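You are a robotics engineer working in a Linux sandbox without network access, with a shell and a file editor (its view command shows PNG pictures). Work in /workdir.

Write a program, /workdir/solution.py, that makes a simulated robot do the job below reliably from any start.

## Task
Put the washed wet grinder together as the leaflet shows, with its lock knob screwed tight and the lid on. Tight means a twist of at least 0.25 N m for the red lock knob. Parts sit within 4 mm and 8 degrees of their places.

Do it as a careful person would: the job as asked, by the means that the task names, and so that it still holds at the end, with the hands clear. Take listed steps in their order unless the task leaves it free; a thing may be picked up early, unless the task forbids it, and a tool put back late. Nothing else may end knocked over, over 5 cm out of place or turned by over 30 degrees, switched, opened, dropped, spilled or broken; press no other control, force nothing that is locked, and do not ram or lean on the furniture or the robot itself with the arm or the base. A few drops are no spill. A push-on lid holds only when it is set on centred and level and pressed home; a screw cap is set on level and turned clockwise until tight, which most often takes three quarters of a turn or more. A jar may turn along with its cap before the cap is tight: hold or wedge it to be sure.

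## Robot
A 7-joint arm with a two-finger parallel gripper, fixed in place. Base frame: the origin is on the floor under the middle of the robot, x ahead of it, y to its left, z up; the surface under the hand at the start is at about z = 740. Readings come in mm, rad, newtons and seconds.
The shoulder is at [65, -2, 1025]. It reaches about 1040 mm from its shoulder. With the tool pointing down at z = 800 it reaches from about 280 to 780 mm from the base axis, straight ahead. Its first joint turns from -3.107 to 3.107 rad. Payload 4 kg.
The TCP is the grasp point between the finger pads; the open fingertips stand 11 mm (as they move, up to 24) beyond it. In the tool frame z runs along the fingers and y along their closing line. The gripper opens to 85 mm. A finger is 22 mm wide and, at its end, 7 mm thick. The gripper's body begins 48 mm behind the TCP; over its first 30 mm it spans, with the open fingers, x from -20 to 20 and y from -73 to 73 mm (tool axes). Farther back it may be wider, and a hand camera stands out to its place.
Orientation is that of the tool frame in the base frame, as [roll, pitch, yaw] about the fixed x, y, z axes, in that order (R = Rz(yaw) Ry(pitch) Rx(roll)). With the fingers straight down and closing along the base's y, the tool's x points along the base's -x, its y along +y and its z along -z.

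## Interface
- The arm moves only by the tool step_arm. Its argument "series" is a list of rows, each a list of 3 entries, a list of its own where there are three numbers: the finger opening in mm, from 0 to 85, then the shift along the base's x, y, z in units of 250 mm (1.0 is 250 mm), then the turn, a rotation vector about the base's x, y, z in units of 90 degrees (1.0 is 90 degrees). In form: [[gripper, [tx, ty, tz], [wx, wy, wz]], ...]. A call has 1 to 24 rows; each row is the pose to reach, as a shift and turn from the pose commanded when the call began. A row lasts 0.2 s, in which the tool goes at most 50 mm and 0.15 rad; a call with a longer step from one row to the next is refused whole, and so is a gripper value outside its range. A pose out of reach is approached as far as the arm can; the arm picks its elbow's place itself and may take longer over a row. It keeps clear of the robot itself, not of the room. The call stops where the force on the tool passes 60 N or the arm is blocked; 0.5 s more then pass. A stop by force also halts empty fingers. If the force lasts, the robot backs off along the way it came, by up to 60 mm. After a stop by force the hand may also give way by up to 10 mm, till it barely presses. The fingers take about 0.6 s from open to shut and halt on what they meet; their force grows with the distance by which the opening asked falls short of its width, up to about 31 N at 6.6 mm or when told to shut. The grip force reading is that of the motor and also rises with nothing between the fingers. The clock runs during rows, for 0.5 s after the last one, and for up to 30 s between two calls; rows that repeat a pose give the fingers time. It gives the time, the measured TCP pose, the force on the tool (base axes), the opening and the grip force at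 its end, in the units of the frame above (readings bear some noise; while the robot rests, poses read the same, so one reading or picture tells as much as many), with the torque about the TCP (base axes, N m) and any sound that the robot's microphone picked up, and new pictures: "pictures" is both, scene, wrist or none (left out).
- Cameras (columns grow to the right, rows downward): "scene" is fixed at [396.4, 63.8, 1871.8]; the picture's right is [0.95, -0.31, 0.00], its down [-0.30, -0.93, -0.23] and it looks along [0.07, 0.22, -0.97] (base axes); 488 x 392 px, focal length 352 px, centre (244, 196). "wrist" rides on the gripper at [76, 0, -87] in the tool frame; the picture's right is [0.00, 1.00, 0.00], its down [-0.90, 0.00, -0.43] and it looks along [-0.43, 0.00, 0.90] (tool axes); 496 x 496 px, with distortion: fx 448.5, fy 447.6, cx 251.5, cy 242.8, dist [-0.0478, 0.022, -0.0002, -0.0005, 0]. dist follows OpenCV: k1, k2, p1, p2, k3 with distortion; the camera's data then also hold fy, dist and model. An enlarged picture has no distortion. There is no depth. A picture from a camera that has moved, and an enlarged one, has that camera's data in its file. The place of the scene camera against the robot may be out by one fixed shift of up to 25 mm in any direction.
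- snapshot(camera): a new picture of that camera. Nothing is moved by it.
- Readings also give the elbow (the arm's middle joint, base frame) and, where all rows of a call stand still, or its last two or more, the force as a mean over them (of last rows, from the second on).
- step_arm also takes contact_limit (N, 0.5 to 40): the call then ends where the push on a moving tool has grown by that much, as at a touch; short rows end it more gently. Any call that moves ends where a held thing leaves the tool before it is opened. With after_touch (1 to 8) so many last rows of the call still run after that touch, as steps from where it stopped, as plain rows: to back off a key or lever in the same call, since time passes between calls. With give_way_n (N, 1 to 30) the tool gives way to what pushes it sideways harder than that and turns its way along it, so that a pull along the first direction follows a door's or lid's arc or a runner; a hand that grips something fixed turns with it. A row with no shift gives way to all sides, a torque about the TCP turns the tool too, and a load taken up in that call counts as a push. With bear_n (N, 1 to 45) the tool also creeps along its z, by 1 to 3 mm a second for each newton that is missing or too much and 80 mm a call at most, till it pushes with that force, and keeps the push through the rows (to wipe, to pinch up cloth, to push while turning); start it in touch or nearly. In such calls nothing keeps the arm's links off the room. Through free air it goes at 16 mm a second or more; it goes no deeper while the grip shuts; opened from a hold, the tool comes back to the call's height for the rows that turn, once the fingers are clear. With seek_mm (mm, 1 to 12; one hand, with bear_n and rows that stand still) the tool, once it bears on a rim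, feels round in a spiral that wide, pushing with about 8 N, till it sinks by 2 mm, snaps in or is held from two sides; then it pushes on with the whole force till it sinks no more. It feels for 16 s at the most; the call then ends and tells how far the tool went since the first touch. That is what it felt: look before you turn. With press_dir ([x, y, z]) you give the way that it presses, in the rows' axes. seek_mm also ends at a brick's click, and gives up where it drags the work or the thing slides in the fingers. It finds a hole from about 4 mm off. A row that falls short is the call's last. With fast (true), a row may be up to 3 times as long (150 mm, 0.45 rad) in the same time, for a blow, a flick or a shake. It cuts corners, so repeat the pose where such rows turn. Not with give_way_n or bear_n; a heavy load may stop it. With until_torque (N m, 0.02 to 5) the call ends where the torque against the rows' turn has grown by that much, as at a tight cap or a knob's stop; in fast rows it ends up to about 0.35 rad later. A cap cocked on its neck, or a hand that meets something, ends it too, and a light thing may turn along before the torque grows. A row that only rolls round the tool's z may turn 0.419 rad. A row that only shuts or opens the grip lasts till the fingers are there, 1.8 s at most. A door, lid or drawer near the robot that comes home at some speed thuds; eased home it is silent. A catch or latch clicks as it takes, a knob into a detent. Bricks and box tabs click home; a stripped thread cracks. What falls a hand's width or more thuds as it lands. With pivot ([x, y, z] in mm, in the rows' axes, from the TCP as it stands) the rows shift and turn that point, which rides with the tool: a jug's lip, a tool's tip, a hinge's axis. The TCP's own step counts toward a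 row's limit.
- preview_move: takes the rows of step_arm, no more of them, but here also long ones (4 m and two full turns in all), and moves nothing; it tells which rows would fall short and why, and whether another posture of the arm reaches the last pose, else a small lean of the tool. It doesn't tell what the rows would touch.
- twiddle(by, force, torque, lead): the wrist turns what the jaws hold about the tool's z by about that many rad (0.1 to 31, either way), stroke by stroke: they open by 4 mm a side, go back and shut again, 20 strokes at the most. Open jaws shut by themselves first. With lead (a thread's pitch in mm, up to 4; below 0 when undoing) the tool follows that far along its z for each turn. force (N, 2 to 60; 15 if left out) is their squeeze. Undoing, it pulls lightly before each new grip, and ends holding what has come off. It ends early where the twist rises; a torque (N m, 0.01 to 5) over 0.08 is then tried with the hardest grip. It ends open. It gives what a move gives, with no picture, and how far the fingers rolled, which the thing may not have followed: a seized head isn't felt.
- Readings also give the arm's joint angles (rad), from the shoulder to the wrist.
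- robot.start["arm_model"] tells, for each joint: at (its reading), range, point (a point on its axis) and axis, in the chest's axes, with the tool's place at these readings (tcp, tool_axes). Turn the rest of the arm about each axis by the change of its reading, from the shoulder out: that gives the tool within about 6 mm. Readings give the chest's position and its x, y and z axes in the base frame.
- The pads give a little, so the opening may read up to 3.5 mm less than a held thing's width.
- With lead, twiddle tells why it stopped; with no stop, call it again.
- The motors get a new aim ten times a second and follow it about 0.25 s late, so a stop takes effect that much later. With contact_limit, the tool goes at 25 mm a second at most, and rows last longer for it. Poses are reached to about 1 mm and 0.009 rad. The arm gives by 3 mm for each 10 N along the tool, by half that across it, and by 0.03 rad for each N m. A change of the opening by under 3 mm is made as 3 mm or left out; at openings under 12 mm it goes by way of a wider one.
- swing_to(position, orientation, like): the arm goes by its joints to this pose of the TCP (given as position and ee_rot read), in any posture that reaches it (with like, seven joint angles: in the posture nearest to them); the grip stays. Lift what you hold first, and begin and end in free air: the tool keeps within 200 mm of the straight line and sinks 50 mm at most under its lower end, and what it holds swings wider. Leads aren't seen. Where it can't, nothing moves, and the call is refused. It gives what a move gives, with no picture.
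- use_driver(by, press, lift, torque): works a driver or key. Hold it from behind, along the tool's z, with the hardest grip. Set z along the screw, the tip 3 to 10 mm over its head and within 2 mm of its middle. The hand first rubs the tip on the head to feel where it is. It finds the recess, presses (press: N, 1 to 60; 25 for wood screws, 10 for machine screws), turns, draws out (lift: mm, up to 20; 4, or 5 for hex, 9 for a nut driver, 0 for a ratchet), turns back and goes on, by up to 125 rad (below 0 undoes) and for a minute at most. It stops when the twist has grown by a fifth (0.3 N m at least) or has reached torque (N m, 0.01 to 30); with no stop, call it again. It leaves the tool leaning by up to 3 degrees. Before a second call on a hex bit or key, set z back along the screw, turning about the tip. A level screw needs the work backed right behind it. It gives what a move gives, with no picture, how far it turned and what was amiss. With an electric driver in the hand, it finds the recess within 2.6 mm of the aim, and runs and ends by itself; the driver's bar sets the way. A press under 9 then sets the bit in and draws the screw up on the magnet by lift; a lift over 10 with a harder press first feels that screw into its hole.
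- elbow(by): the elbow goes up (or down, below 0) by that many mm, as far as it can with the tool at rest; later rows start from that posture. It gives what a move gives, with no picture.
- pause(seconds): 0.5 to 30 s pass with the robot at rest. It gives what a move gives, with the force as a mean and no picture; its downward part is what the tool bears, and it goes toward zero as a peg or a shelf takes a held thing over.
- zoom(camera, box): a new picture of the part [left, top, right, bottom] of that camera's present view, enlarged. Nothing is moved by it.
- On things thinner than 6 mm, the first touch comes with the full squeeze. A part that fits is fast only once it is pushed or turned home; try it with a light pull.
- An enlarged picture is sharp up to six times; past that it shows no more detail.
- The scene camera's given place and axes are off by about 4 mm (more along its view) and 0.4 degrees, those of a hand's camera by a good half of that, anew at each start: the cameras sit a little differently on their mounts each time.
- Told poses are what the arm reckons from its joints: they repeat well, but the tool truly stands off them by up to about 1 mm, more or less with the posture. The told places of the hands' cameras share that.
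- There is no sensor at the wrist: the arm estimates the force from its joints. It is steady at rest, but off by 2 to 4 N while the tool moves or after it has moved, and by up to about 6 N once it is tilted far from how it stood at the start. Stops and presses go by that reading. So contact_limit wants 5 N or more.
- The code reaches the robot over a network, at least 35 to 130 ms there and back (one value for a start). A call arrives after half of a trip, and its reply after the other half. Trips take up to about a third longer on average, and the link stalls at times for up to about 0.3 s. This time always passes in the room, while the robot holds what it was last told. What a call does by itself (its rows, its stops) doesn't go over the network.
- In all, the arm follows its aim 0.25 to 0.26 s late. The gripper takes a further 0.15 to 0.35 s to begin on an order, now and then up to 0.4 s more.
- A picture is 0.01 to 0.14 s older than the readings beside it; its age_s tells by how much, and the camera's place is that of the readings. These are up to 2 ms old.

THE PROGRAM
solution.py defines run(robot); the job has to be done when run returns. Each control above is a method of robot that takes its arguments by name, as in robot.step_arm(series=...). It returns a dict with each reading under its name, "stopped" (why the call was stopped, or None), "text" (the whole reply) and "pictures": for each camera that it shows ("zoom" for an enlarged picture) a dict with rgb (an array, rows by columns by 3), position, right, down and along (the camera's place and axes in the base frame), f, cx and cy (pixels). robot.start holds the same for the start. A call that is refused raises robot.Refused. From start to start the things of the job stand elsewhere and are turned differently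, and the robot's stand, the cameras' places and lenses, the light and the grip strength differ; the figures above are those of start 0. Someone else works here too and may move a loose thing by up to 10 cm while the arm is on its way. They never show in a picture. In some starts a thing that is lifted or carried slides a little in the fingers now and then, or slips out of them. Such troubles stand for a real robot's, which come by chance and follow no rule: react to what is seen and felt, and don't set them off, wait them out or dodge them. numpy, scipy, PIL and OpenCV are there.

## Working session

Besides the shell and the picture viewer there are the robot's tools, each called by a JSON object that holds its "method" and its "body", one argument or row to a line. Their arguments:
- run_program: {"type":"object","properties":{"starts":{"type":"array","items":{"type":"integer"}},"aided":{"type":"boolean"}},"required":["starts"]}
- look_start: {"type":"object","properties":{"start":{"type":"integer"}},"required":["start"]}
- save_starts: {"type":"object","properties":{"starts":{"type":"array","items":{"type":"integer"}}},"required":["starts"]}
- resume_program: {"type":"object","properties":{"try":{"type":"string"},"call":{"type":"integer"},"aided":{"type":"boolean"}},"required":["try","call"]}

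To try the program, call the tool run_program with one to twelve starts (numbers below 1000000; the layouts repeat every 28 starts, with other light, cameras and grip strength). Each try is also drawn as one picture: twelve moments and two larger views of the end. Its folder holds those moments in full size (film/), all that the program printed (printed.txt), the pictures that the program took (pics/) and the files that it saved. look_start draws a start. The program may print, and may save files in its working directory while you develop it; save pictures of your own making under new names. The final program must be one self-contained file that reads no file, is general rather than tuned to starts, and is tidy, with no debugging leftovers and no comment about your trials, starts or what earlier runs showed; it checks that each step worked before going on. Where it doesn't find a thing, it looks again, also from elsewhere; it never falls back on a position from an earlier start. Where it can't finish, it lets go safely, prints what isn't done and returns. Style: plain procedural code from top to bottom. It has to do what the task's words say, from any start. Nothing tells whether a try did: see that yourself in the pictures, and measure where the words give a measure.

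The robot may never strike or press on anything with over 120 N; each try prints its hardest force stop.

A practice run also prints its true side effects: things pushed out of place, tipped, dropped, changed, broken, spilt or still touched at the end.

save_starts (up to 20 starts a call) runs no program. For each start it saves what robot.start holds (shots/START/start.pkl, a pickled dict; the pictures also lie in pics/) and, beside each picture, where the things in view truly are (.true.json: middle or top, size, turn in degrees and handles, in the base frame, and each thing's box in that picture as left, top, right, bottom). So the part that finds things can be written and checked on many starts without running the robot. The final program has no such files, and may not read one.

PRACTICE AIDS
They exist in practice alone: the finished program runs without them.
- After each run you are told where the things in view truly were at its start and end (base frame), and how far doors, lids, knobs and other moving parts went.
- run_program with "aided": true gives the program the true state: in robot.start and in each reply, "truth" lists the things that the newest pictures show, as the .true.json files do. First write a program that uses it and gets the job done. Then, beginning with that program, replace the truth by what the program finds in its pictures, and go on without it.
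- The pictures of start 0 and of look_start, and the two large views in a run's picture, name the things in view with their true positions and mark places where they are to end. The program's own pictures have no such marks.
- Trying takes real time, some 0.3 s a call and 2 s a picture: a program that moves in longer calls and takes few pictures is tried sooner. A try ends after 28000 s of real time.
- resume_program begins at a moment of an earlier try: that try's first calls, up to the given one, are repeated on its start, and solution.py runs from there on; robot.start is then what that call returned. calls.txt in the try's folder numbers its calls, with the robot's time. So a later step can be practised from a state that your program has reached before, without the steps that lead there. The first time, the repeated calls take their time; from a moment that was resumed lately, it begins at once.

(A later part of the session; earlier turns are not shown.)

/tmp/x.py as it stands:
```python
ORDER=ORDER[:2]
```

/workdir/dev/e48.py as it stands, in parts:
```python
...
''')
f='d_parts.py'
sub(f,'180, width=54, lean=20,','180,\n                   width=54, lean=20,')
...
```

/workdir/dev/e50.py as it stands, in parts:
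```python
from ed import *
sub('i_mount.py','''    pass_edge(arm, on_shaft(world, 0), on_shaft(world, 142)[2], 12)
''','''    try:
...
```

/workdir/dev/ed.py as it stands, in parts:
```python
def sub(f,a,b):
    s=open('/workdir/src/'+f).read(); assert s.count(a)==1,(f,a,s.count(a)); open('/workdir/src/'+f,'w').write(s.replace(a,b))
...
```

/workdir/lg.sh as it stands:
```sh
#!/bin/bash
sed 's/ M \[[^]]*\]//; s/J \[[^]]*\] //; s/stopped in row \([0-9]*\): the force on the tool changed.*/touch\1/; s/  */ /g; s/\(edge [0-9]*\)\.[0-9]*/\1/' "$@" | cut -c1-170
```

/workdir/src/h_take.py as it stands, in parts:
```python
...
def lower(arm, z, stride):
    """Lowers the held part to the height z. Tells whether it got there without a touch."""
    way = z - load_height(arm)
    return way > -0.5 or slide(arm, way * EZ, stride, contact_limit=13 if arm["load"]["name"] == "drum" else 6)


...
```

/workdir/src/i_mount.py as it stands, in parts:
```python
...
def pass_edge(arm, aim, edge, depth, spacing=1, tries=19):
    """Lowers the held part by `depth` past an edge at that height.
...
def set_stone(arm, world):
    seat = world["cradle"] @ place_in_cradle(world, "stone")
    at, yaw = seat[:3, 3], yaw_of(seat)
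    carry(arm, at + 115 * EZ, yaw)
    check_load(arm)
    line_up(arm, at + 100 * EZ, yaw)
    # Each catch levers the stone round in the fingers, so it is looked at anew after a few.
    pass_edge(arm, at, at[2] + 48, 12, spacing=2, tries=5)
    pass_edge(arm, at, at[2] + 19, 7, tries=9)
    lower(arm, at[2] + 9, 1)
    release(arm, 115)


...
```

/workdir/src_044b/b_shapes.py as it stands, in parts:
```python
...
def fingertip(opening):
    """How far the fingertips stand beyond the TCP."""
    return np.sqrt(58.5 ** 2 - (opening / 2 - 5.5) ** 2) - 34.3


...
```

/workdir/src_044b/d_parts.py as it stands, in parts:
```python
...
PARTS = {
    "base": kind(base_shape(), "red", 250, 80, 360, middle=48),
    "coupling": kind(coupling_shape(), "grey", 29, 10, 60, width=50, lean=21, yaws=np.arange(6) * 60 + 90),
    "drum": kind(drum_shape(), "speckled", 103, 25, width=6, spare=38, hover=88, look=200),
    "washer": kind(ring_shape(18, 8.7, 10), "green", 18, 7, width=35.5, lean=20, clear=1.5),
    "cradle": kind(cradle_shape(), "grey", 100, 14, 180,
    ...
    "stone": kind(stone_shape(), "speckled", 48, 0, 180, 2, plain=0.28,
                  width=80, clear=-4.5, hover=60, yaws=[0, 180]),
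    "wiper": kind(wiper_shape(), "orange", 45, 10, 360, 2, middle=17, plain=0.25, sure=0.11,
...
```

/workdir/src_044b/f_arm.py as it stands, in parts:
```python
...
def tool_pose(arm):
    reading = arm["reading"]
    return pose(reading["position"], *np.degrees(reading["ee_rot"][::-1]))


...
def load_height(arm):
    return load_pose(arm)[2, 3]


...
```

View /workdir/pics/a.png

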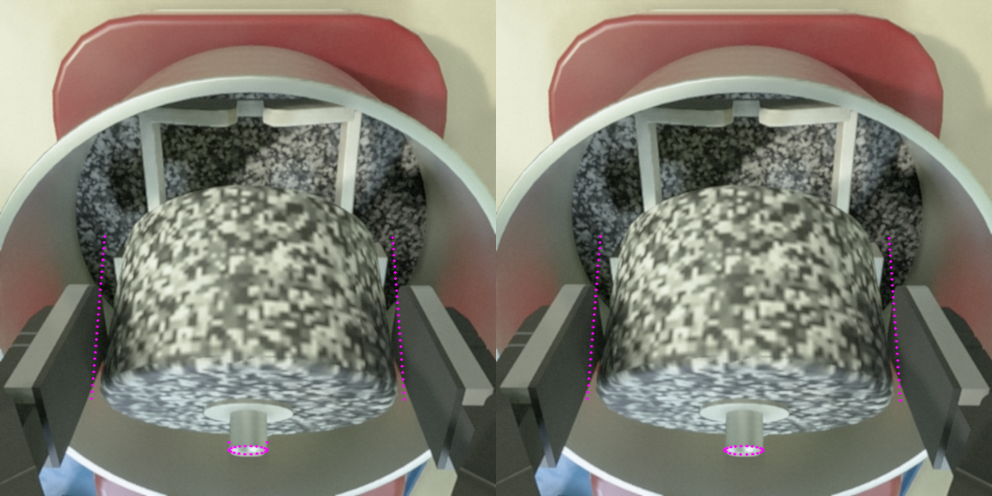

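```bash
cd /workdir/dev && cat > e51.py <<'E'
from ed import *
sub('d_parts.py','clear=-4.5, hover=60','clear=-10.0, hover=65')
sub('i_mount.py','''    pass_edge(arm, at, at[2] + 19, 7, tries=9)
    lower(arm, at[2] + 9, 1)
''','''    # It is let go with its axle in the forks' mouths, where the fingertips reach the cradle's side bars.
    lowest = at[2] + 4.5 + load_height(arm) - tool_pose(arm)[2, 3] + fingertip(PARTS["stone"]["width"])
    if lower(arm, lowest + 8, 4):
        lower(arm, lowest, 1)
''')
E
python e51.py; cd ..; echo 'ORDER=ORDER[:6]' > /tmp/x.py; ./mk.sh /tmp/x.py
```

```text
(no output)
```

{"method": "run_program", "body": {
  "starts": [200,138,137,127],
  "aided": true
}}

```text
start 200: the program ran to its end; ended at 435 s after 252 calls; force stops 0; side effects: none; picture: runs/048_start200/film.png
truly, at the start (base frame, mm): grinder base middle [415.0, 495.0, 859.0], turned -35.0 degrees; black drive coupling middle [495.0, 207.0, 751.0], turned -47.0 degrees; grinder drum middle [89.0, 687.0, 806.0], turned -44.0 degrees; green washer middle [543.0, 156.0, 749.0], turned -47.0 degrees; roller cradle middle [765.0, 366.0, 761.0], turned -47.0 degrees; black sleeve middle [553.0, 269.0, 754.0], turned -47.0 degrees; coil spring middle [598.0, 222.0, 755.0], turned -47.0 degrees; brass collar middle [723.0, 134.0, 748.0], turned -47.0 degrees; clear drum lid middle [259.0, 862.0, 783.0], turned -44.0 degrees; roller stone middle [640.0, 324.0, 784.0], turned -47.0 degrees; orange wiper middle [603.0, 123.0, 777.0], turned -47.0 degrees; roller stone middle [723.0, 236.0, 784.0], turned -47.0 degrees; orange wiper middle [651.0, 72.0, 777.0], turned -47.0 degrees; red lock knob middle [801.0, 211.0, 756.0], turned -47.0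 degrees; blue tray middle [684.0, 248.0, 762.0], turned -47.0 degrees
truly, at the end (base frame, mm): grinder base middle [415.0, 495.0, 859.0], turned -35.0 degrees; grinder drum middle [376.0, 522.0, 889.0], turned -96.0 degrees; green washer middle [376.0, 521.0, 878.0], turned -15.0 degrees; roller cradle middle [375.0, 522.0, 900.0], turned -32.0 degrees; black sleeve middle [553.0, 269.0, 754.0], turned -47.0 degrees; brass collar middle [723.0, 134.0, 748.0], turned -47.0 degrees; clear drum lid middle [259.0, 862.0, 783.0], turned -44.0 degrees; roller stone middle [331.0, 550.0, 894.0], turned 146.0 degrees; orange wiper middle [603.0, 123.0, 777.0], turned -47.0 degrees; roller stone middle [421.0, 493.0, 894.0], turned -33.0 degrees; orange wiper middle [651.0, 72.0, 777.0], turned -47.0 degrees; red lock knob middle [801.0, 211.0, 756.0], turned -47.0 degrees; blue tray middle [174.0, 774.0, 746.0], turned -44.0 degrees; grinder leaflet middle [685.0, 747.0, 873.0], turned -42.0 degrees
The stone, attempt 1: it is not in its place.
The grinder is put together, with its knob tight and its lid on.

start 138: the program ran to its end; ended at 359 s after 202 calls; force stops 0; side effects: none; picture: runs/048_start138/film.png
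truly, at the start (base frame, mm): grinder base middle [304.0, 480.0, 859.0], turned -62.0 degrees; black drive coupling middle [424.0, 191.0, 751.0], turned -45.0 degrees; grinder drum middle [-18.0, 693.0, 806.0], turned -45.0 degrees; green washer middle [474.0, 141.0, 749.0], turned -45.0 degrees; roller cradle middle [689.0, 357.0, 761.0], turned -45.0 degrees; black sleeve middle [481.0, 255.0, 754.0], turned -45.0 degrees; coil spring middle [527.0, 209.0, 755.0], turned -45.0 degrees; brass collar middle [654.0, 124.0, 748.0], turned -45.0 degrees; clear drum lid middle [153.0, 867.0, 783.0], turned -45.0 degrees; roller stone middle [566.0, 312.0, 784.0], turned -45.0 degrees; orange wiper middle [535.0, 110.0, 777.0], turned -45.0 degrees; roller stone middle [651.0, 227.0, 784.0], turned -45.0 degrees; orange wiper middle [584.0, 61.0, 777.0], turned -45.0 degrees; red lock knob middle [730.0, 203.0, 756.0], turned -45.0 degrees; blue tray middle [612.0, 237.0, 762.0], turned -45.0 degrees
truly, at the end (base frame, mm): grinder base middle [304.0, 480.0, 859.0], turned -62.0 degrees; grinder drum middle [281.0, 523.0, 889.0], turned -65.0 degrees; green washer middle [282.0, 522.0, 878.0], turned -36.0 degrees; roller cradle middle [281.0, 522.0, 900.0], turned -60.0 degrees; coil spring middle [527.0, 209.0, 755.0], turned -45.0 degrees; brass collar middle [654.0, 124.0, 748.0], turned -45.0 degrees; clear drum lid middle [153.0, 866.0, 783.0], turned -45.0 degrees; roller stone middle [308.0, 475.0, 894.0], turned -60.0 degrees; orange wiper middle [534.0, 110.0, 777.0], turned -45.0 degrees; roller stone middle [253.0, 570.0, 894.0], turned 120.0 degrees; orange wiper middle [584.0, 61.0, 777.0], turned -45.0 degrees; red lock knob middle [730.0, 203.0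, 756.0], turned -45.0 degrees; grinder leaflet middle [615.0, 749.0, 873.0], turned -44.0 degrees
The grinder is put together, with its knob tight and its lid on.

start 137: the program ran to its end; ended at 363 s after 216 calls; force stops 0; side effects: none; picture: runs/048_start137/film.png
truly, at the start (base frame, mm): grinder base middle [535.0, 44.0, 859.0], turned -81.0 degrees; black drive coupling middle [382.0, -264.0, 751.0], turned -91.0 degrees; grinder drum middle [444.0, 390.0, 806.0], turned -88.0 degrees; green washer middle [381.0, -334.0, 749.0], turned -91.0 degrees; roller cradle middle [686.0, -338.0, 761.0], turned -91.0 degrees; black sleeve middle [467.0, -260.0, 754.0], turned -91.0 degrees; coil spring middle [466.0, -325.0, 755.0], turned -91.0 degrees; brass collar middle [494.0, -475.0, 748.0], turned -91.0 degrees; clear drum lid middle [688.0, 397.0, 783.0], turned -88.0 degrees; roller stone middle [567.0, -281.0, 784.0], turned -91.0 degrees; orange wiper middle [401.0, -399.0, 777.0], turned -91.0 degrees; roller stone middle [566.0, -401.0, 784.0], turned -91.0 degrees; orange wiper middle [400.0, -469.0, 777.0], turned -91.0 degrees; red lock knob middle [604.0, -475.0, 756.0], turned -91.0 degrees
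truly, at the end (base frame, mm): grinder base middle [535.0, 44.0, 859.0], turned -81.0 degrees; grinder drum middle [528.0, 91.0, 889.0], turned -137.0 degrees; green washer middle [528.0, 91.0, 878.0], turned -34.0 degrees; roller cradle middle [527.0, 91.0, 900.0], turned -79.0 degrees; black sleeve middle [467.0, -260.0, 754.0], turned -91.0 degrees; coil spring middle [466.0, -325.0, 755.0], turned -91.0 degrees; brass collar middle [494.0, -475.0, 748.0], turned -91.0 degrees; clear drum lid middle [688.0, 398.0, 783.0], turned -88.0 degrees; roller stone middle [537.0, 36.0, 894.0], turned -80.0 degrees; orange wiper middle [401.0, -399.0, 777.0], turned -91.0 degrees; roller stone middle [517.0, 143.0, 894.0], turned 99.0 degrees; orange wiper middle [400.0, -469.0, 777.0], turned -91.0 degrees; red lock knob middle [604.0, -475.0, 756.0], turned -91.0 degrees; blue tray middle [567.0, 394.0, 746.0], turned -88.0 degrees
The grinder is put together, with its knob tight and its lid on.

start 127: the program ran to its end; ended at 382 s after 207 calls; force stops 0; side effects: none; picture: runs/048_start127/film.png
truly, at the start (base frame, mm): grinder base middle [442.0, 453.0, 859.0], turned -52.0 degrees; black drive coupling middle [543.0, 175.0, 751.0], turned -47.0 degrees; grinder drum middle [113.0, 667.0, 806.0], turned -45.0 degrees; green washer middle [590.0, 123.0, 749.0], turned -47.0 degrees; roller cradle middle [814.0, 331.0, 761.0], turned -47.0 degrees; black sleeve middle [602.0, 236.0, 754.0], turned -47.0 degrees; coil spring middle [646.0, 189.0, 755.0], turned -47.0 degrees; brass collar middle [770.0, 99.0, 748.0], turned -47.0 degrees; clear drum lid middle [286.0, 839.0, 783.0], turned -45.0 degrees; roller stone middle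 [689.0, 290.0, 784.0], turned -47.0 degrees; orange wiper middle [650.0, 90.0, 777.0], turned -47.0 degrees; roller stone middle [770.0, 202.0, 784.0], turned -47.0 degrees; orange wiper middle [697.0, 39.0, 777.0], turned -47.0 degrees; red lock knob middle [849.0, 175.0, 756.0], turned -47.0 degrees
truly, at the end (base frame, mm): grinder base middle [442.0, 453.0, 859.0], turned -52.0 degrees; grinder drum middle [412.0, 492.0, 889.0], turned -58.0 degrees; roller cradle middle [413.0, 491.0, 900.0], turned -51.0 degrees; black sleeve middle [602.0, 236.0, 754.0], turned -47.0 degrees; brass collar middle [770.0, 99.0, 748.0], turned -47.0 degrees; clear drum lid middle [287.0, 839.0, 783.0], turned -45.0 degrees; roller stone middle [447.0, 449.0, 894.0], turned -52.0 degrees; orange wiper middle [650.0, 90.0, 777.0], turned -47.0 degrees; roller stone middle [379.0, 533.0, 894.0], turned 129.0 degrees; orange wiper middle [697.0, 39.0, 777.0], turned -47.0 degrees; red lock knob middle [849.0, 175.0, 756.0], turned -47.0 degrees; grinder leaflet middle [709.0, 745.0, 873.0], turned -39.0 degrees; blue tray middle [200.0, 753.0, 746.0], turned -45.0 degrees
The grinder is put together, with its knob tight and its lid on.
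```

```bash
cd /workdir && for d in runs/048_*; do echo $d; awk '/^== stone/{f=1} f' $d/log.txt | grep -E 'shut|held|ERR|low|CAUGHT|MISHAP|MOVED|CHECK' | ./lg.sh | sed 's# j3/7 [^]]*]##; s/ t[0-9]* \[[^]]*\]//'; done
```

```text
runs/048_start127
 shut F [-1.8, -1.3, 1.8] g 79.9 20.5 
 held 38 0.75 0.77 [ 0.3 0.1 -0.2 0. 0.6 0.2]
 ERR stone [-0.3 0.8 -1.5] tilt 0.2/1
 low 909.8 F [-0.7, -0.7, -5.7] g 79.9 20.7 
CHECK stone share 0.36 [ 0.1 -0.8 -2.1 -0. 1.2 1.9] colour 0.87
 shut F [0.9, -1.4, 0.9] g 79.5 20.9 
 held 44 0.70 0.71 [-0. 0.2 -0.9 -0. 0.1 -0.2]
 ERR stone [ 0.8 -0.1 -1.4] tilt 0.1/7
 low 909.8 F [-0.5, -0.9, -4.7] g 79.5 20.2 
CHECK stone share 0.53 [-0.8 -1.2 -0.9 0. -0.3 0.2] colour 0.87
runs/048_start137
 shut F [-1.6, 0.5, 0.3] g 79.6 39.5 
 held 43 0.53 0.74 [-0.1 0. 2.9 0. -0. -0. ]
 ERR stone [-0.5 -0. 0.2] tilt 0.5/5
 low 906.2 F [-0.5, 1.7, -7.2] g 79.6 39.4 
CHECK stone share 0.46 [-1.7 0. -1.2 -0. 0.8 0.6] colour 0.88
 shut F [1.4, 0.9, 0.4] g 79.6 39.5 
 held 49 0.70 0.71 [ 0.4 0.3 1. -0. 0.4 0.1]
 ERR stone [-0.2 0.2 0.6] tilt 0.4/2
 low 922.7 F [-1.5, 1.1, -4.0] g 79.6 39.3 touch4
CHECK stone share 0.57 [-1.4 0.7 -0.6 0. -0.2 0.1] colour 0.88
runs/048_start138
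 shut F [-0.2, -1.3, 2.4] g 79.7 26.0 
 held 36 0.83 0.84 [ 0.1 0.3 -0.2 -0. 0.2 -0.1]
 ERR stone [-0.6 1.4 -0.6] tilt 0.2/1
 low 909.6 F [0.1, -1.0, -5.8] g 79.7 26.2 
CHECK stone share 0.58 [ 0.3 1.6 -0.7 -0. 0.7 1.5] colour 0.87
 shut F [1.4, -1.9, 2.1] g 79.7 25.9 
 held 42 0.78 0.78 [ 0.5 0.2 -0.3 -0. 0.1 -0.1]
 ERR stone [ 0.7 -1. -0.2] tilt 0.3/2
 low 910.4 F [0.4, -2.1, -3.6] g 79.7 26.3 
CHECK stone share 0.50 [ 0.1 -0.2 -0.8 -0. 0.4 0.9] colour 0.86
runs/048_start200
 shut F [0.9, -0.9, 0.9] g 80.0 20.0 
 held 35 0.77 0.79 [ 0.1 0.5 0.2 -0. 0.7 -0.1]
 ERR stone [-0.1 1.1 -0.1] tilt 0.2/1
 low 908.2 F [2.6, -0.3, -6.0] g 80.0 19.8 
CHECK stone share 0.47 [ 1.9 -1. 9. -0. 0.2 2.5] colour 0.86
CHECK stone share 0.63 [ 1.4 3.5 12.6 -0. -0.2 2.6] colour 0.83
MISHAP it is not in its place F [1.0, -2.0, -0.1] g 85.3 0.0 
CHECK stone share 0.51 [ 1.6 -0. -0.4 -0. 2.3 1.9] colour 0.87
 shut F [1.6, -1.3, 3.0] g 79.5 20.3 
 held 45 0.68 0.68 [-1. -0.2 0.5 0. 0.1 0.1]
 ERR stone [ 0.4 0.3 -0.4] tilt 0.1/1
 low 907.2 F [1.9, -0.2, -4.3] g 79.5 19.9 
CHECK stone share 0.45 [-1.1 0.7 -0.9 -0. -0.4 -1.8] colour 0.87
```

```bash
cd /workdir && ls && cat final.sh mk.sh && wc -l src/*.py && cat src/i_mount.py
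```

```text
anom.sh
dev
final.sh
lg.sh
mk.sh
mont.py
pics
res.sh
runs
shots
solution.py
solution_044.py
src
src_016
src_026
src_033
src_038
src_040
src_044
src_044b
start0
tools_list.py
#!/bin/bash
cd /workdir; cat src/[a-y]_*.py | sed '/#D$/d' > solution.py
#!/bin/bash
cd /workdir; cat src/[a-y]_*.py dev/dbg.py "$@" > solution.py
  100 src/a_base.py
  176 src/b_shapes.py
  192 src/c_fit.py
   46 src/d_parts.py
  167 src/e_find.py
  193 src/f_arm.py
  112 src/g_look.py
  255 src/h_take.py
  303 src/i_mount.py
  108 src/j_run.py
 1652 total
# ---------------------------------------------------------------- mounting parts

def on_shaft(world, height):
    return apply(world["base"], height * EZ)


def across(world):
    """The yaw that points across the base, away from the robot."""
    base = world["base"]
    return min(yaw_of(base) + np.array([90, -90]), key=lambda y: abs(wrap(y - azimuth(base[:3, 3]))))


def sight_shaft(arm, world, yaw, ahead, aside):
    """Finds the shaft's tip with the hand in its working attitude, from `ahead` mm short of it and from both sides.

    The bare base is the best background; once the drum is on, the pictures only fine-tune what is known.
    """
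    tip = on_shaft(world, TIP)
    facing = toward(lean_and_yaw(holding_at(arm, tip, yaw))[1])
    carry(arm, tip - ahead * facing + 15 * EZ, yaw)
    views = from_both_sides(arm, aside, lambda: close_view(arm, tip - 10 * EZ, 20))
    for span in (1.5,) if world["mounted"] else (4, 10):
        found, share = fit(shaft_shape(), world["base"], views,
                           [span, span, 0.7, 0, 0, 0], [span, span, 0, 0, 0, 0], 0.8)
        log("  shaft", _n[0] - 2, apply(found, TIP * EZ), "share %.2f" % share)  #D
        if share > 0.55:
            world["base"] = found
            return
    if not world["mounted"]:
        raise Mishap("the shaft was not seen")


def line_up(arm, at, yaw):
    """Brings the held part upright to a place close by."""
    goal = holding_at(arm, at, yaw)
    if np.linalg.norm(step_of(inv(goal) @ tool_pose(arm))[3:]) > 1.0:
        move(arm, goal, 15)
    slide(arm, at - load_pose(arm)[:3, 3], 15)


def pass_edge(arm, aim, edge, depth, spacing=1, tries=19):
    """Lowers the held part by `depth` past an edge at that height.

    Where it is caught, the places round the aim are tried, most of all along the pads, as it can slide only that way.
    """
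    lower(arm, edge + 4, 5)
    off = aim - load_pose(arm)[:3, 3]
    to_hand = pose(yaw=-lean_and_yaw(tool_pose(arm))[1])
    places = sorted(spacing * np.mgrid[-8:9, -8:9, :1].reshape(3, -1).T,
                    key=lambda p: np.linalg.norm(apply(to_hand, p - off) * [0.4, 1, 0]))
    at = np.zeros(3)
    for place in places[:tries]:
        slide(arm, place - at, contact_limit=12)
        at = place
        lower(arm, edge - depth, 1)
        if load_height(arm) < edge - depth + max(1.5, depth / 4):
            return
        log("  CAUGHT %.0f" % edge, place[:2], off[:2], "z %.1f" % load_height(arm), arm["reading"]["wrist_force"])  #D
        slide(arm, max(2, edge + 2 - load_height(arm)) * EZ)
    raise Mishap("it would not go in")


def touch_down(arm, seat):
    """Lowers the held part till it rests, at about the seat's height."""
    if lower(arm, seat + 7, 5):
        lower(arm, seat - 7, 1)


def feel(arm, touching, force):
    """Lowers the fingertips till they press with that force. Gives how far over the pose `touching` that is."""
    if slide(arm, touching[:3, 3] + 12 * EZ - tool_pose(arm)[:3, 3], 5, contact_limit=7):
        slide(arm, -20 * EZ, 1, contact_limit=force)
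    log("  FEEL %.1f" % (tool_pose(arm)[2, 3] - touching[2, 3]), arm["reading"]["wrist_force"])  #D
    return tool_pose(arm)[2, 3] - touching[2, 3]


def key_drum(arm, world):
    """Feels how high the drum's floor lies, and turns the drum by its hub till it has sunk over the coupling."""
    seat, arm["grip"] = seat_of(world, "drum"), HUB["width"]
    on_floor = pinch(HUB, seat, across(world) - 30, 19)
    travel(arm, shifted(on_floor, 75 * EZ))
    for _ in range(12):
        high = feel(arm, on_floor, 7)
        if high < -3.5:
            raise Mishap("its floor was not felt")
        if high < 2.5:
            slide(arm, (CLEAR_HEIGHT - tool_pose(arm)[2, 3]) * EZ)
            return
        slide(arm, 4 * EZ)
        grip(arm, 0)
        slide(arm, 8 * EZ, 2)
        move(arm, pose(seat[:3, 3], 7) @ pose(-seat[:3, 3]) @ tool_pose(arm))
        grip(arm, HUB["width"])
    raise Unfinished("the drum would not sink onto the coupling")


def enter_bore(arm, world, yaw):
    """Lowers the tilted drum over the shaft's tip and rights it on the way, as the shaft begins to steady it."""
    for aside in [0 * EX] + [radius * toward(angle) for radius in (3, 6) for angle in range(0, 360, 90)]:
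        way = []
        for depth in range(-12, 57, 4):
            arm["load"]["hang"] = tilt = np.interp(depth, [4, 30, 56], [15, 8, 1])
            lead = np.clip(depth, 10, 32) / 2 * np.tan(np.radians(tilt)) * toward(yaw)
            way.append(holding_at(arm, on_shaft(world, TIP - depth) + aside * (depth < 24) - lead, yaw))
        move(arm, way[0], 10)
        if follow(arm, way, contact_limit=13) or load_height(arm) < on_shaft(world, TIP - 20)[2]:
            arm["load"]["hang"] = 0
            return line_up(arm, on_shaft(world, TIP - 57), yaw)
        log("  CAUGHT tip", aside[:2], "z %.1f" % load_height(arm), arm["reading"]["wrist_force"]); tell(arm, "drum")  #D
    raise Mishap("it would not go over the shaft")


def set_drum(arm, world):
    origin = arm["load"]["origin"]
    yaw = tipping(world["base"])
    yaw += wrap(yaw_of(world["base"]) - yaw_of(origin) + tipping(origin) - yaw, 60)
    if arm["load"]["hang"] < 15:
        slide(arm, (on_shaft(world, TIP + 30)[2] - load_height(arm)) * EZ, 8)
    arm["load"]["hang"] = 28
    carry(arm, on_shaft(world, TIP + 60), yaw)
    arm["load"]["hang"] = 14
    move(arm, holding_at(arm, on_shaft(world, TIP + 35), yaw), 6)
    check_drum(arm)
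    show(arm, " over %s %.1f" % (apply(load_pose(arm), 49.5 * EZ), tilt_of(load_pose(arm)))); tell(arm, "drum")  #D
    enter_bore(arm, world, yaw)
    show(arm, " in %s %.1f" % (apply(load_pose(arm), 49.5 * EZ), tilt_of(load_pose(arm)))); tell(arm, "drum")  #D
    try:
        pass_edge(arm, on_shaft(world, 0), on_shaft(world, 142)[2], 12, tries=5)
    except Mishap:
        # It may have slid down the fingers onto its seat. The shaft holds it now, so it is let go and looked at.
        if not arm["load"]:
            raise
    touch_down(arm, on_shaft(world, SEATS["drum"] + MOUTH)[2])
    tell(arm, "drum")  #D
    release(arm, 90)


def thread(arm, world, name):
    """Threads the held part onto the shaft, lowers it as far as it goes and lets go of it."""
    part = PARTS[name]
    yaw = yaw_for(arm, across(world) - (90 if name == "sleeve" else 0))
    if name in ("coupling", "cradle"):
        yaw += wrap(yaw_of(world["base"]) - yaw, part["period"])
    sight_shaft(arm, world, yaw, *((22, 55) if name == "cradle" else (part["radius"] + 16, 28)))
    check_load(arm)
    line_up(arm, on_shaft(world, TIP + 8), yaw)
    for edge in dict(coupling=[TIP, 142], washer=[TIP, 142], cradle=[TIP, 176]).get(name, [TIP]):
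        pass_edge(arm, on_shaft(world, 0), on_shaft(world, edge)[2], 12 if edge == TIP and name != "knob" else 4)
    if name == "coupling":
        lower(arm, on_shaft(world, TIP - 127)[2], 4)
    else:
        touch_down(arm, on_shaft(world, SEATS[name])[2])
    release(arm, max(30, on_shaft(world, TIP + 45)[2] - tool_pose(arm)[2, 3]))


def screw_knob(arm, world):
    """Screws the knob down, half a turn at a time, till it has stood the full torque twice running."""
    yaw = azimuth(world["base"][:3, 3]) + 75
    yaw += wrap(across(world) - yaw, 60)
    turned, firm, arm["grip"] = 0.0, 0, 66
    tell(arm, "knob")  #D
    for _ in range(24):
        height = SEATS["knob"] - min(THREAD, turned * PITCH / (2 * np.pi))
        grasp = pinch(PARTS["knob"], pose(on_shaft(world, height)), yaw, 0)
        move(arm, shifted(grasp, max(0, tool_pose(arm)[2, 3] - grasp[2, 3]) * EZ))
        slide(arm, grasp[:3, 3] - tool_pose(arm)[:3, 3], 4, contact_limit=8)
        reading = arm["reading"] = arm["robot"].twiddle(by=np.pi, force=15, torque=KNOB_TORQUE, lead=PITCH)
        show(arm, " twiddle")  #D
        turned += abs(reading.get("fingers rolled", 0))
        firm = firm + 1 if "torque asked" in str(reading["stopped"]) else 0
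        if firm == 2:
            slide(arm, 45 * EZ)
            if turned < 20:
                raise Unfinished("the knob jammed before it was down")
            return
    raise Unfinished("the knob did not get tight")


def sight_cradle(arm, world, point, radius, turn):
    T = world["cradle"]
    view = close_view(arm, apply(T, point), radius)
    view["hiders"] += [placed(S, solid) for name, S in world["mounted"] if name in ("stone", "wiper")
                       for solid in PARTS[name]["form"]["solids"]]
    found, share = measure(PARTS["cradle"], T, [view], 1.5, 0.5, 0.5, turn)
    if share > 0.4:
        world["cradle"] = found


def place_in_cradle(world, name):
    """Where the next stone or wiper belongs, in the cradle's frame."""
    second = is_second(world, name)
    if name == "stone":
        return pose(yaw=180 * second) @ pose((53.5, 0, 10))
    far = 90 * np.sign(wrap(across(world) - yaw_of(world["cradle"])))
    return pose(yaw=far + 180 * second) @ pose((58.4, 0, 13.5))


def set_stone(arm, world):
    seat = world["cradle"] @ place_in_cradle(world, "stone")
    at, yaw = seat[:3, 3], yaw_of(seat)
    carry(arm, at + 115 * EZ, yaw)
    check_load(arm)
    line_up(arm, at + 100 * EZ, yaw)
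    # Each catch levers the stone round in the fingers, so it is looked at anew after a few.
    pass_edge(arm, at, at[2] + 48, 12, spacing=2, tries=5)
    # It is let go with its axle in the forks' mouths, where the fingertips reach the cradle's side bars.
    lowest = at[2] + 4.5 + load_height(arm) - tool_pose(arm)[2, 3] + fingertip(PARTS["stone"]["width"])
    if lower(arm, lowest + 8, 4):
        lower(arm, lowest, 1)
    release(arm, 115)


def set_wiper(arm, world):
    socket = place_in_cradle(world, "wiper")
    seat = world["cradle"] @ socket
    carry(arm, apply(seat, (-5, 12, 108)), yaw_of(seat))
    check_load(arm)
    if not move(arm, holding_at(arm, apply(seat, (-5, 12, 50)), yaw_of(seat)), 10, contact_limit=8):
        raise Mishap("something is in the way")
    sight_cradle(arm, world, socket[:3, 3], 45, 3)
    seat = world["cradle"] @ socket
    line_up(arm, seat[:3, 3] + 46 * EZ, yaw_of(seat))
    pass_edge(arm, seat[:3, 3], seat[2, 3] + 24, 18)
    touch_down(arm, seat[2, 3])
    release(arm, 100)


def set_lid(arm, world):
    """Tucks one side of the lid's lip into the drum, which then guides it, levels the lid and sets it down."""
    seat, facing = on_shaft(world, SEATS["lid"]), azimuth(world["base"][:3, 3])
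    yaw = yaw_for(arm, facing)
    carry(arm, seat + 55 * EZ, yaw)
    check_load(arm)
    holding = holding_at(arm, (0, 0, 0), yaw - facing)
    way = [pose(seat + up * EZ + aside * toward(facing + 90), facing, 0, tilt) @ holding
           for up, aside, tilt in ((30, 4, 4), (9.5, 4, 4), (8.5, 0, 4), (4.5, 0, 2), (2, 0, 0))]
    move(arm, way[0], 10)
    follow(arm, [T for a, b in zip(way, way[1:]) for T in path(a, b, 2, 1)], contact_limit=12)
    show(arm, " tucked %.1f" % load_height(arm)); tell(arm, "lid")  #D
    line_up(arm, np.r_[seat[:2], load_height(arm)], yaw)
    touch_down(arm, seat[2])
    release(arm, 50)


def seat_of(world, name):
    if name in SEATS:
        return world["base"] @ pose(SEATS[name] * EZ)
    return world["cradle"] @ place_in_cradle(world, name)


def sight_seat(arm, world, name):
    """Looks at the part's seat from both sides of the hand's place. Gives the part's pose there, or None."""
    part, seat = PARTS[name], seat_of(world, name)
    arm["grip"] = 85
    views = from_both_sides(arm, 45, lambda: part_view(arm, part, seat))
    if name == "knob":
        seat = pose(seat[:3, 3], yaw_of(arm["left"]))
    T, share = measure(part, seat, views, 2, 2, 3, 6)
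    other, other_share = measure(part, seat, views, 5, 14, 5, 6)
    if other_share > share + 0.12 and other[2, 3] > seat[2, 3] - 4:
        T, share = other, other_share
    log("CHECK", name, "share %.2f" % share, np.round(step_of(inv(seat) @ T), 1), "colour %.2f" % colour_share(part, T, views))  #D
    return T if share > part["plain"] and colour_share(part, T, views) > 0.25 else None


def sits_right(world, name, T):
    """Whether T is the part's place, judged where the part is seen. The drum may yet have to sink over the coupling."""
    if T is None:
        return False
    seen = PARTS[name]["level"] * EZ
    off = apply(T, seen) - apply(seat_of(world, name), seen)
    log("  off", off, "%.1f" % tilt_of(T))  #D
    centred = np.hypot(*off[:2]) < (3.2 if name == "lid" else 4.5)
    return centred and abs(off[2]) < (10 if name == "drum" else 4.5) and tilt_of(T) < 8


def pressed_home(arm, world, name):
    """Presses on the top of a wiper or the lid with shut fingers, and tells whether it is felt to lie on its seat."""
    seat, (top, slack) = seat_of(world, name), TOPS[name]
    facing = azimuth(seat[:3, 3])
    yaw = facing + wrap(yaw_of(seat) - facing, 180) * (name == "wiper")
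    touching, arm["grip"] = hand(seat[:3, 3] + (top + fingertip(0)) * EZ, yaw), 0
    travel(arm, shifted(touching, 60 * EZ))
    high = feel(arm, touching, 10)
    slide(arm, max(40, CLEAR_HEIGHT - tool_pose(arm)[2, 3]) * EZ)
    return -4 < high < slack


def seated(arm, world, name, T):
    return sits_right(world, name, T) and (name not in TOPS or pressed_home(arm, world, name))


def inspect(arm, world, name, from_here):
    """The part's pose at its seat, or None. Where it doesn't seem to sit right, a look from elsewhere decides."""
    T = sight_seat(arm, world, name) if from_here else None
    if not sits_right(world, name, T):
        middle = seat_of(world, name)[:3, 3] + PARTS[name]["level"] * EZ
        travel(arm, aimed_at(middle, across(world), 20, max(240, CLEAR_HEIGHT + 70 - middle[2])))
        again = sight_seat(arm, world, name)
        T = T if again is None else again
    return T
```

```bash
cd /workdir && cat src/f_arm.py src/j_run.py
```

```text
# ---------------------------------------------------------------- the arm and its cameras

def tool_pose(arm):
    reading = arm["reading"]
    return pose(reading["position"], *np.degrees(reading["ee_rot"][::-1]))


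def opening(arm):
    return arm["reading"]["grip_width"]


def load_pose(arm):
    return tool_pose(arm) @ arm["load"]["held"]


def load_height(arm):
    return load_pose(arm)[2, 3]


def send(arm, steps, **options):
    """One call of step_arm through steps from the present pose. Tells whether it ran to its end."""
    rows = [[float(arm["grip"]), (s[:3] / 250).tolist(), (s[3:] / 90).tolist()] for s in steps]
    arm["reading"] = arm["robot"].step_arm(series=rows, **options)
    if arm["reading"]["stopped"] and "changed by" not in arm["reading"]["stopped"]: show(arm, "STOP")  #D
    stopped = arm["reading"]["stopped"]
    if arm["load"] and ("left the tool" in str(stopped) or opening(arm) < arm["load"]["part"]["width"] - 4.5):
        arm["left"], arm["load"] = load_pose(arm), None
        raise Mishap("it slipped out of the fingers")
    return not stopped


def grip(arm, width):
    arm["grip"] = width
    send(arm, np.zeros((3, 6)))
    return opening(arm)


def let_go(arm, width):
    arm["load"] = None
    grip(arm, min(85, width))


def slide(arm, by, stride=20.0, **options):
    """A straight move that leaves the tool's attitude alone. The arm takes whole millimetres."""
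    by = np.round(by)
    n = int(np.ceil(np.linalg.norm(by) / stride))
    way = np.round(np.linspace(np.zeros(6), np.r_[by, 0, 0, 0], n + 1))
    return all(send(arm, way[k + 1:k + 25] - way[k], **options) for k in range(0, n, 24))


def follow(arm, poses, **options):
    """Goes through the poses. Tells whether it got to the last one."""
    while poses:
        now = tool_pose(arm)
        poses = path(now, poses[0], 46, 8) + poses[1:]
        rows, poses = poses[:24], poses[24:]
        if not send(arm, [np.r_[T[:3, 3] - now[:3, 3], step_of(T @ inv(now))[3:]] for T in rows], **options):
            return False
        miss = step_of(inv(tool_pose(arm)) @ rows[-1])
        if np.linalg.norm(miss[:3]) > 6: log("MISS", miss, len(poses))  #D
        if np.linalg.norm(miss[:3]) > 25 or np.linalg.norm(miss[3:]) > 6:
            return False
    return True


def wrist_of(T):
    return T[:3, 3] - 310 * T[:3, 2]


def stretch(T):
    """How far the wrist is from the shoulder at this pose."""
    return np.linalg.norm(wrist_of(T) - SHOULDER)


def within_reach(T):
    """The pose, drawn in toward the robot as far as the arm's length calls for."""
    out = wrist_of(T) - SHOULDER
    room = np.sqrt(max(REACH ** 2 - out[2] ** 2, 200.0 ** 2))
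    return shifted(T, -max(0, np.hypot(*out[:2]) - room) * toward(heading(out)))


def lean_and_yaw(T):
    """Splits the tool's attitude into a lean from the vertical (a rotation vector) and a yaw."""
    axis = np.cross(-EZ, T[:3, 2])
    sine = np.linalg.norm(axis)
    lean = axis / max(sine, 1e-9) * np.degrees(np.arctan2(sine, -T[2, 2]))
    return lean, heading(Rotation.from_rotvec(-lean, degrees=True).apply(T[:3, 0]))


def wrist_turn(T):
    """About what the last joint reads at this pose."""
    return wrap(lean_and_yaw(T)[1] - azimuth(wrist_of(T)))


def path(start, goal, stride, turn=6.0):
    """Poses from start to goal, round the robot, turning the way that the wrist allows."""
    def polar(T):
        lean, yaw = lean_and_yaw(T)
        out = T[:3, 3] - SHOULDER
        return np.r_[heading(out), np.hypot(*out[:2]), out[2], yaw, apply(pose(yaw=-yaw), lean)]

    a, b = polar(start), polar(goal)
    spin = wrap(b[3] - a[3])
    if abs(spin) > 25:
        spin += 360 * round((b[0] - a[0] + wrist_turn(goal) - wrist_turn(start) - spin) / 360)
    b[3] = a[3] + spin
    d = b - a
    length = np.linalg.norm([np.radians(d[0]) * max(a[1], b[1]), d[1], d[2]])
    n = int(max(1, np.ceil(length / stride), np.ceil((abs(spin) + np.linalg.norm(d[4:])) / turn)))
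    return [pose(SHOULDER + p[1] * toward(p[0]) + p[2] * EZ, p[3]) @ nudge(np.r_[0, 0, 0, p[4:]]) @ hand((0, 0, 0), 0)
            for p in np.linspace(a, b, n + 1)[1:]]


def move(arm, goal, stride=30.0, **options):
    return follow(arm, path(tool_pose(arm), goal, stride), **options)


def square_up(arm):
    """Brings the arm, high over the table, into the posture that its moves count on: elbow up and no joint twisted."""
    high = CLEAR_HEIGHT + 130
    move(arm, within_reach(shifted(tool_pose(arm), (high - tool_pose(arm)[2, 3]) * EZ)))
    if tool_pose(arm)[2, 3] < high - 60:
        return
    for aside in (0, 25, -25, 50, -50):
        facing = azimuth(tool_pose(arm)[:3, 3]) + aside
        place = SHOULDER * [1, 1, 0] + 380 * toward(facing) + high * EZ
        try:
            arm["reading"] = arm["robot"].swing_to(position=place.tolist(),
                                                   orientation=np.radians([180, 0, facing]).tolist(),
                                                   like=np.radians([facing, 10, 0, 75, 0, 95, 0]).tolist())
            log("swung", aside, np.degrees(arm["reading"]["joint angles"]), arm["reading"]["position"], arm["reading"]["stopped"])  #D
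            return
        except arm["robot"].Refused as reason:
            print("The arm can't swing there: %s" % reason)


def travel(arm, goal, height=CLEAR_HEIGHT, stride=36.0):
    """Up to the height, across, and down to the goal. If the arm falls short, it tries again from a better posture."""
    for _ in range(2):
        start = tool_pose(arm)
        corners = [start] + [within_reach(shifted(T, max(0, height - T[2, 3]) * EZ)) for T in (start, goal)] + [goal]
        if follow(arm, [within_reach(T) for a, b in zip(corners, corners[1:]) for T in path(a, b, stride)]):
            return
        if "force" in str(arm["reading"]["stopped"]):
            break
        if arm["load"] and arm["load"]["name"] == "drum":
            arm["reading"] = arm["robot"].elbow(by=200)
        else:
            square_up(arm)
        show(arm, "ELBOW")  #D
    raise Mishap("the arm was held up on its way")


def wrist_view(arm, box=None):
    if box is None:
        picture = arm["robot"].snapshot(camera="wrist")["pictures"]["wrist"]
    else:
        picture = arm["robot"].zoom(camera="wrist", box=[int(v) for v in box])["pictures"]["zoom"]
    return keep(None, dict(make_view(picture, arm["correction"], opening(arm)), cast=arm["cast"]))  #D
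    return dict(make_view(picture, arm["correction"], opening(arm)), cast=arm["cast"])


def close_view(arm, point, radius):
    """An enlarged picture of the ball of that radius round the point."""
    view = dict(arm["lens"], camera=tool_pose(arm) @ CAMERA_IN_TOOL @ arm["correction"])
    size = view["rgb"].shape[0]
    half = np.clip(radius * view["focal"][0] / max(apply(inv(view["camera"]), point)[2], 50), 42, size / 2)
    middle = np.clip(project(view, point), half, size - half)
    return wrist_view(arm, np.r_[middle - half, middle + half])


def from_both_sides(arm, aside, look):
    """What look() gives with the hand that far to the left and to the right of its place."""
    left, views = toward(lean_and_yaw(tool_pose(arm))[1] + 90), []
    for shift in (aside, -2 * aside):
        slide(arm, shift * left, 40)
        views.append(look())
    return views


def aimed_at(point, yaw, lean, distance):
    """The tool's pose at which the wrist camera looks at the point from that distance."""
    T = hand((0, 0, 0), yaw, lean)
    return shifted(T, point - apply(T @ CAMERA_IN_TOOL, distance * EZ))


def overview(arm, point, distance):
    """A picture of the table round the point, taken with the wrist at an easy distance from the shoulder."""
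    poses = [aimed_at(np.r_[point[:2], TABLE], azimuth(point), lean, distance) for lean in range(5, 36, 5)]
    travel(arm, min(poses, key=lambda T: abs(np.hypot(*(wrist_of(T) - SHOULDER)[:2]) - 370)), stride=45)
    return wrist_view(arm)


# ---------------------------------------------------------------- the job

def put_in(arm, world, name, stuck):
    """Takes the part, from the pose `stuck` if it has stayed short of its seat, and puts it in its place."""
    if stuck is not None:
        take(arm, world, name, stuck)
        if name in ("knob", "lid"):
            # They may lie askew in the fingers now; the tray levels them.
            set_down(arm)
    if not arm["load"]:
        take(arm, world, name)
    if name == "drum":
        set_drum(arm, world)
    elif name == "stone":
        set_stone(arm, world)
    elif name == "wiper":
        set_wiper(arm, world)
    elif name == "lid":
        set_lid(arm, world)
    else:
        thread(arm, world, name)


def follow_base(arm, world):
    """Looks whether the grinder has been moved."""
    T = look_round(arm, world, "base", world["base"])
    log("BASE", None if T is None else step_of(inv(world["base"]) @ T))  #D
    if T is not None and apart(T, world["base"]) > 7:
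        moved = T @ inv(world["base"])
        world["base"], world["cradle"] = T, moved @ world["cradle"]
        world["mounted"] = [(name, moved @ seat) for name, seat in world["mounted"]]


def recover(arm, world, name):
    """Frees the hand after a mishap and finds out where the part is. Gives its pose if that is at its seat."""
    if arm["load"]:
        set_down(arm)
        follow_base(arm, world)
        arm["left"] = None
    let_go(arm, opening(arm) + 11)
    slide(arm, 60 * EZ)
    if arm["left"] is None:
        return None
    T = inspect(arm, world, name, False) if apart(arm["left"], seat_of(world, name)) < 30 else None
    if T is None:
        world["loose"][name][0], arm["left"] = search(arm, world, name, arm["left"]), None
    return T


def do_step(arm, world, name):
    """Puts one part in its place and checks it, trying again where an attempt goes wrong."""
    log("==", name, arm["reading"]["t"]); save_state(arm, world)  #D
    arm["left"], arm["blocked"], T = None, [], None
    for attempt in range(1, 7):
        try:
            if attempt > 1 and not (arm["load"] and attempt % 2 == 0):
                T = recover(arm, world, name)
            if not seated(arm, world, name, T):
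                put_in(arm, world, name, T)
                T = inspect(arm, world, name, True)
                if not seated(arm, world, name, T):
                    raise Mishap("it is not in its place")
            if name == "drum":
                key_drum(arm, world)
            elif name == "knob":
                screw_knob(arm, world)
            break
        except Mishap as trouble:
            print("The %s, attempt %d: %s." % (name, attempt, trouble))
            show(arm, "MISHAP %s" % trouble); tell(arm, name)  #D
            T = None
    else:
        raise Unfinished("the %s could not be put in" % name)
    world["mounted"].append((name, seat_of(world, name)))
    world["loose"][name].pop(0)
    if name == "cradle":
        world["cradle"] = T
    elif name == "stone":
        sight_cradle(arm, world, (0, 0, 17), 100, 6)
    tell(arm, name)  #D


def withdraw(arm):
    """Leaves the hand empty and clear of everything."""
    try:
        if arm["load"]:
            set_down(arm)
    except Mishap:
        if arm["load"]:
            lower(arm, TABLE, 3)
    let_go(arm, opening(arm) + 11)
    slide(arm, max(60, CLEAR_HEIGHT + 60 - tool_pose(arm)[2, 3]) * EZ)


def run(robot):
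    arm = start_arm(robot)
    world = dict(loose={name: [] for name in PARTS}, mounted=[])
    try:
        square_up(arm)
        calibrate_camera(arm)
        survey(arm, world)
        for name in ORDER:
            do_step(arm, world, name)
        print("The grinder is put together, with its knob tight and its lid on.")
    except (Unfinished, Mishap, robot.Refused) as reason:
        print("Stopped: %s. Not done: %s." % (reason, ", ".join(ORDER[len(world["mounted"]):])))
        log("UNFINISHED", reason)  #D
    withdraw(arm)
```

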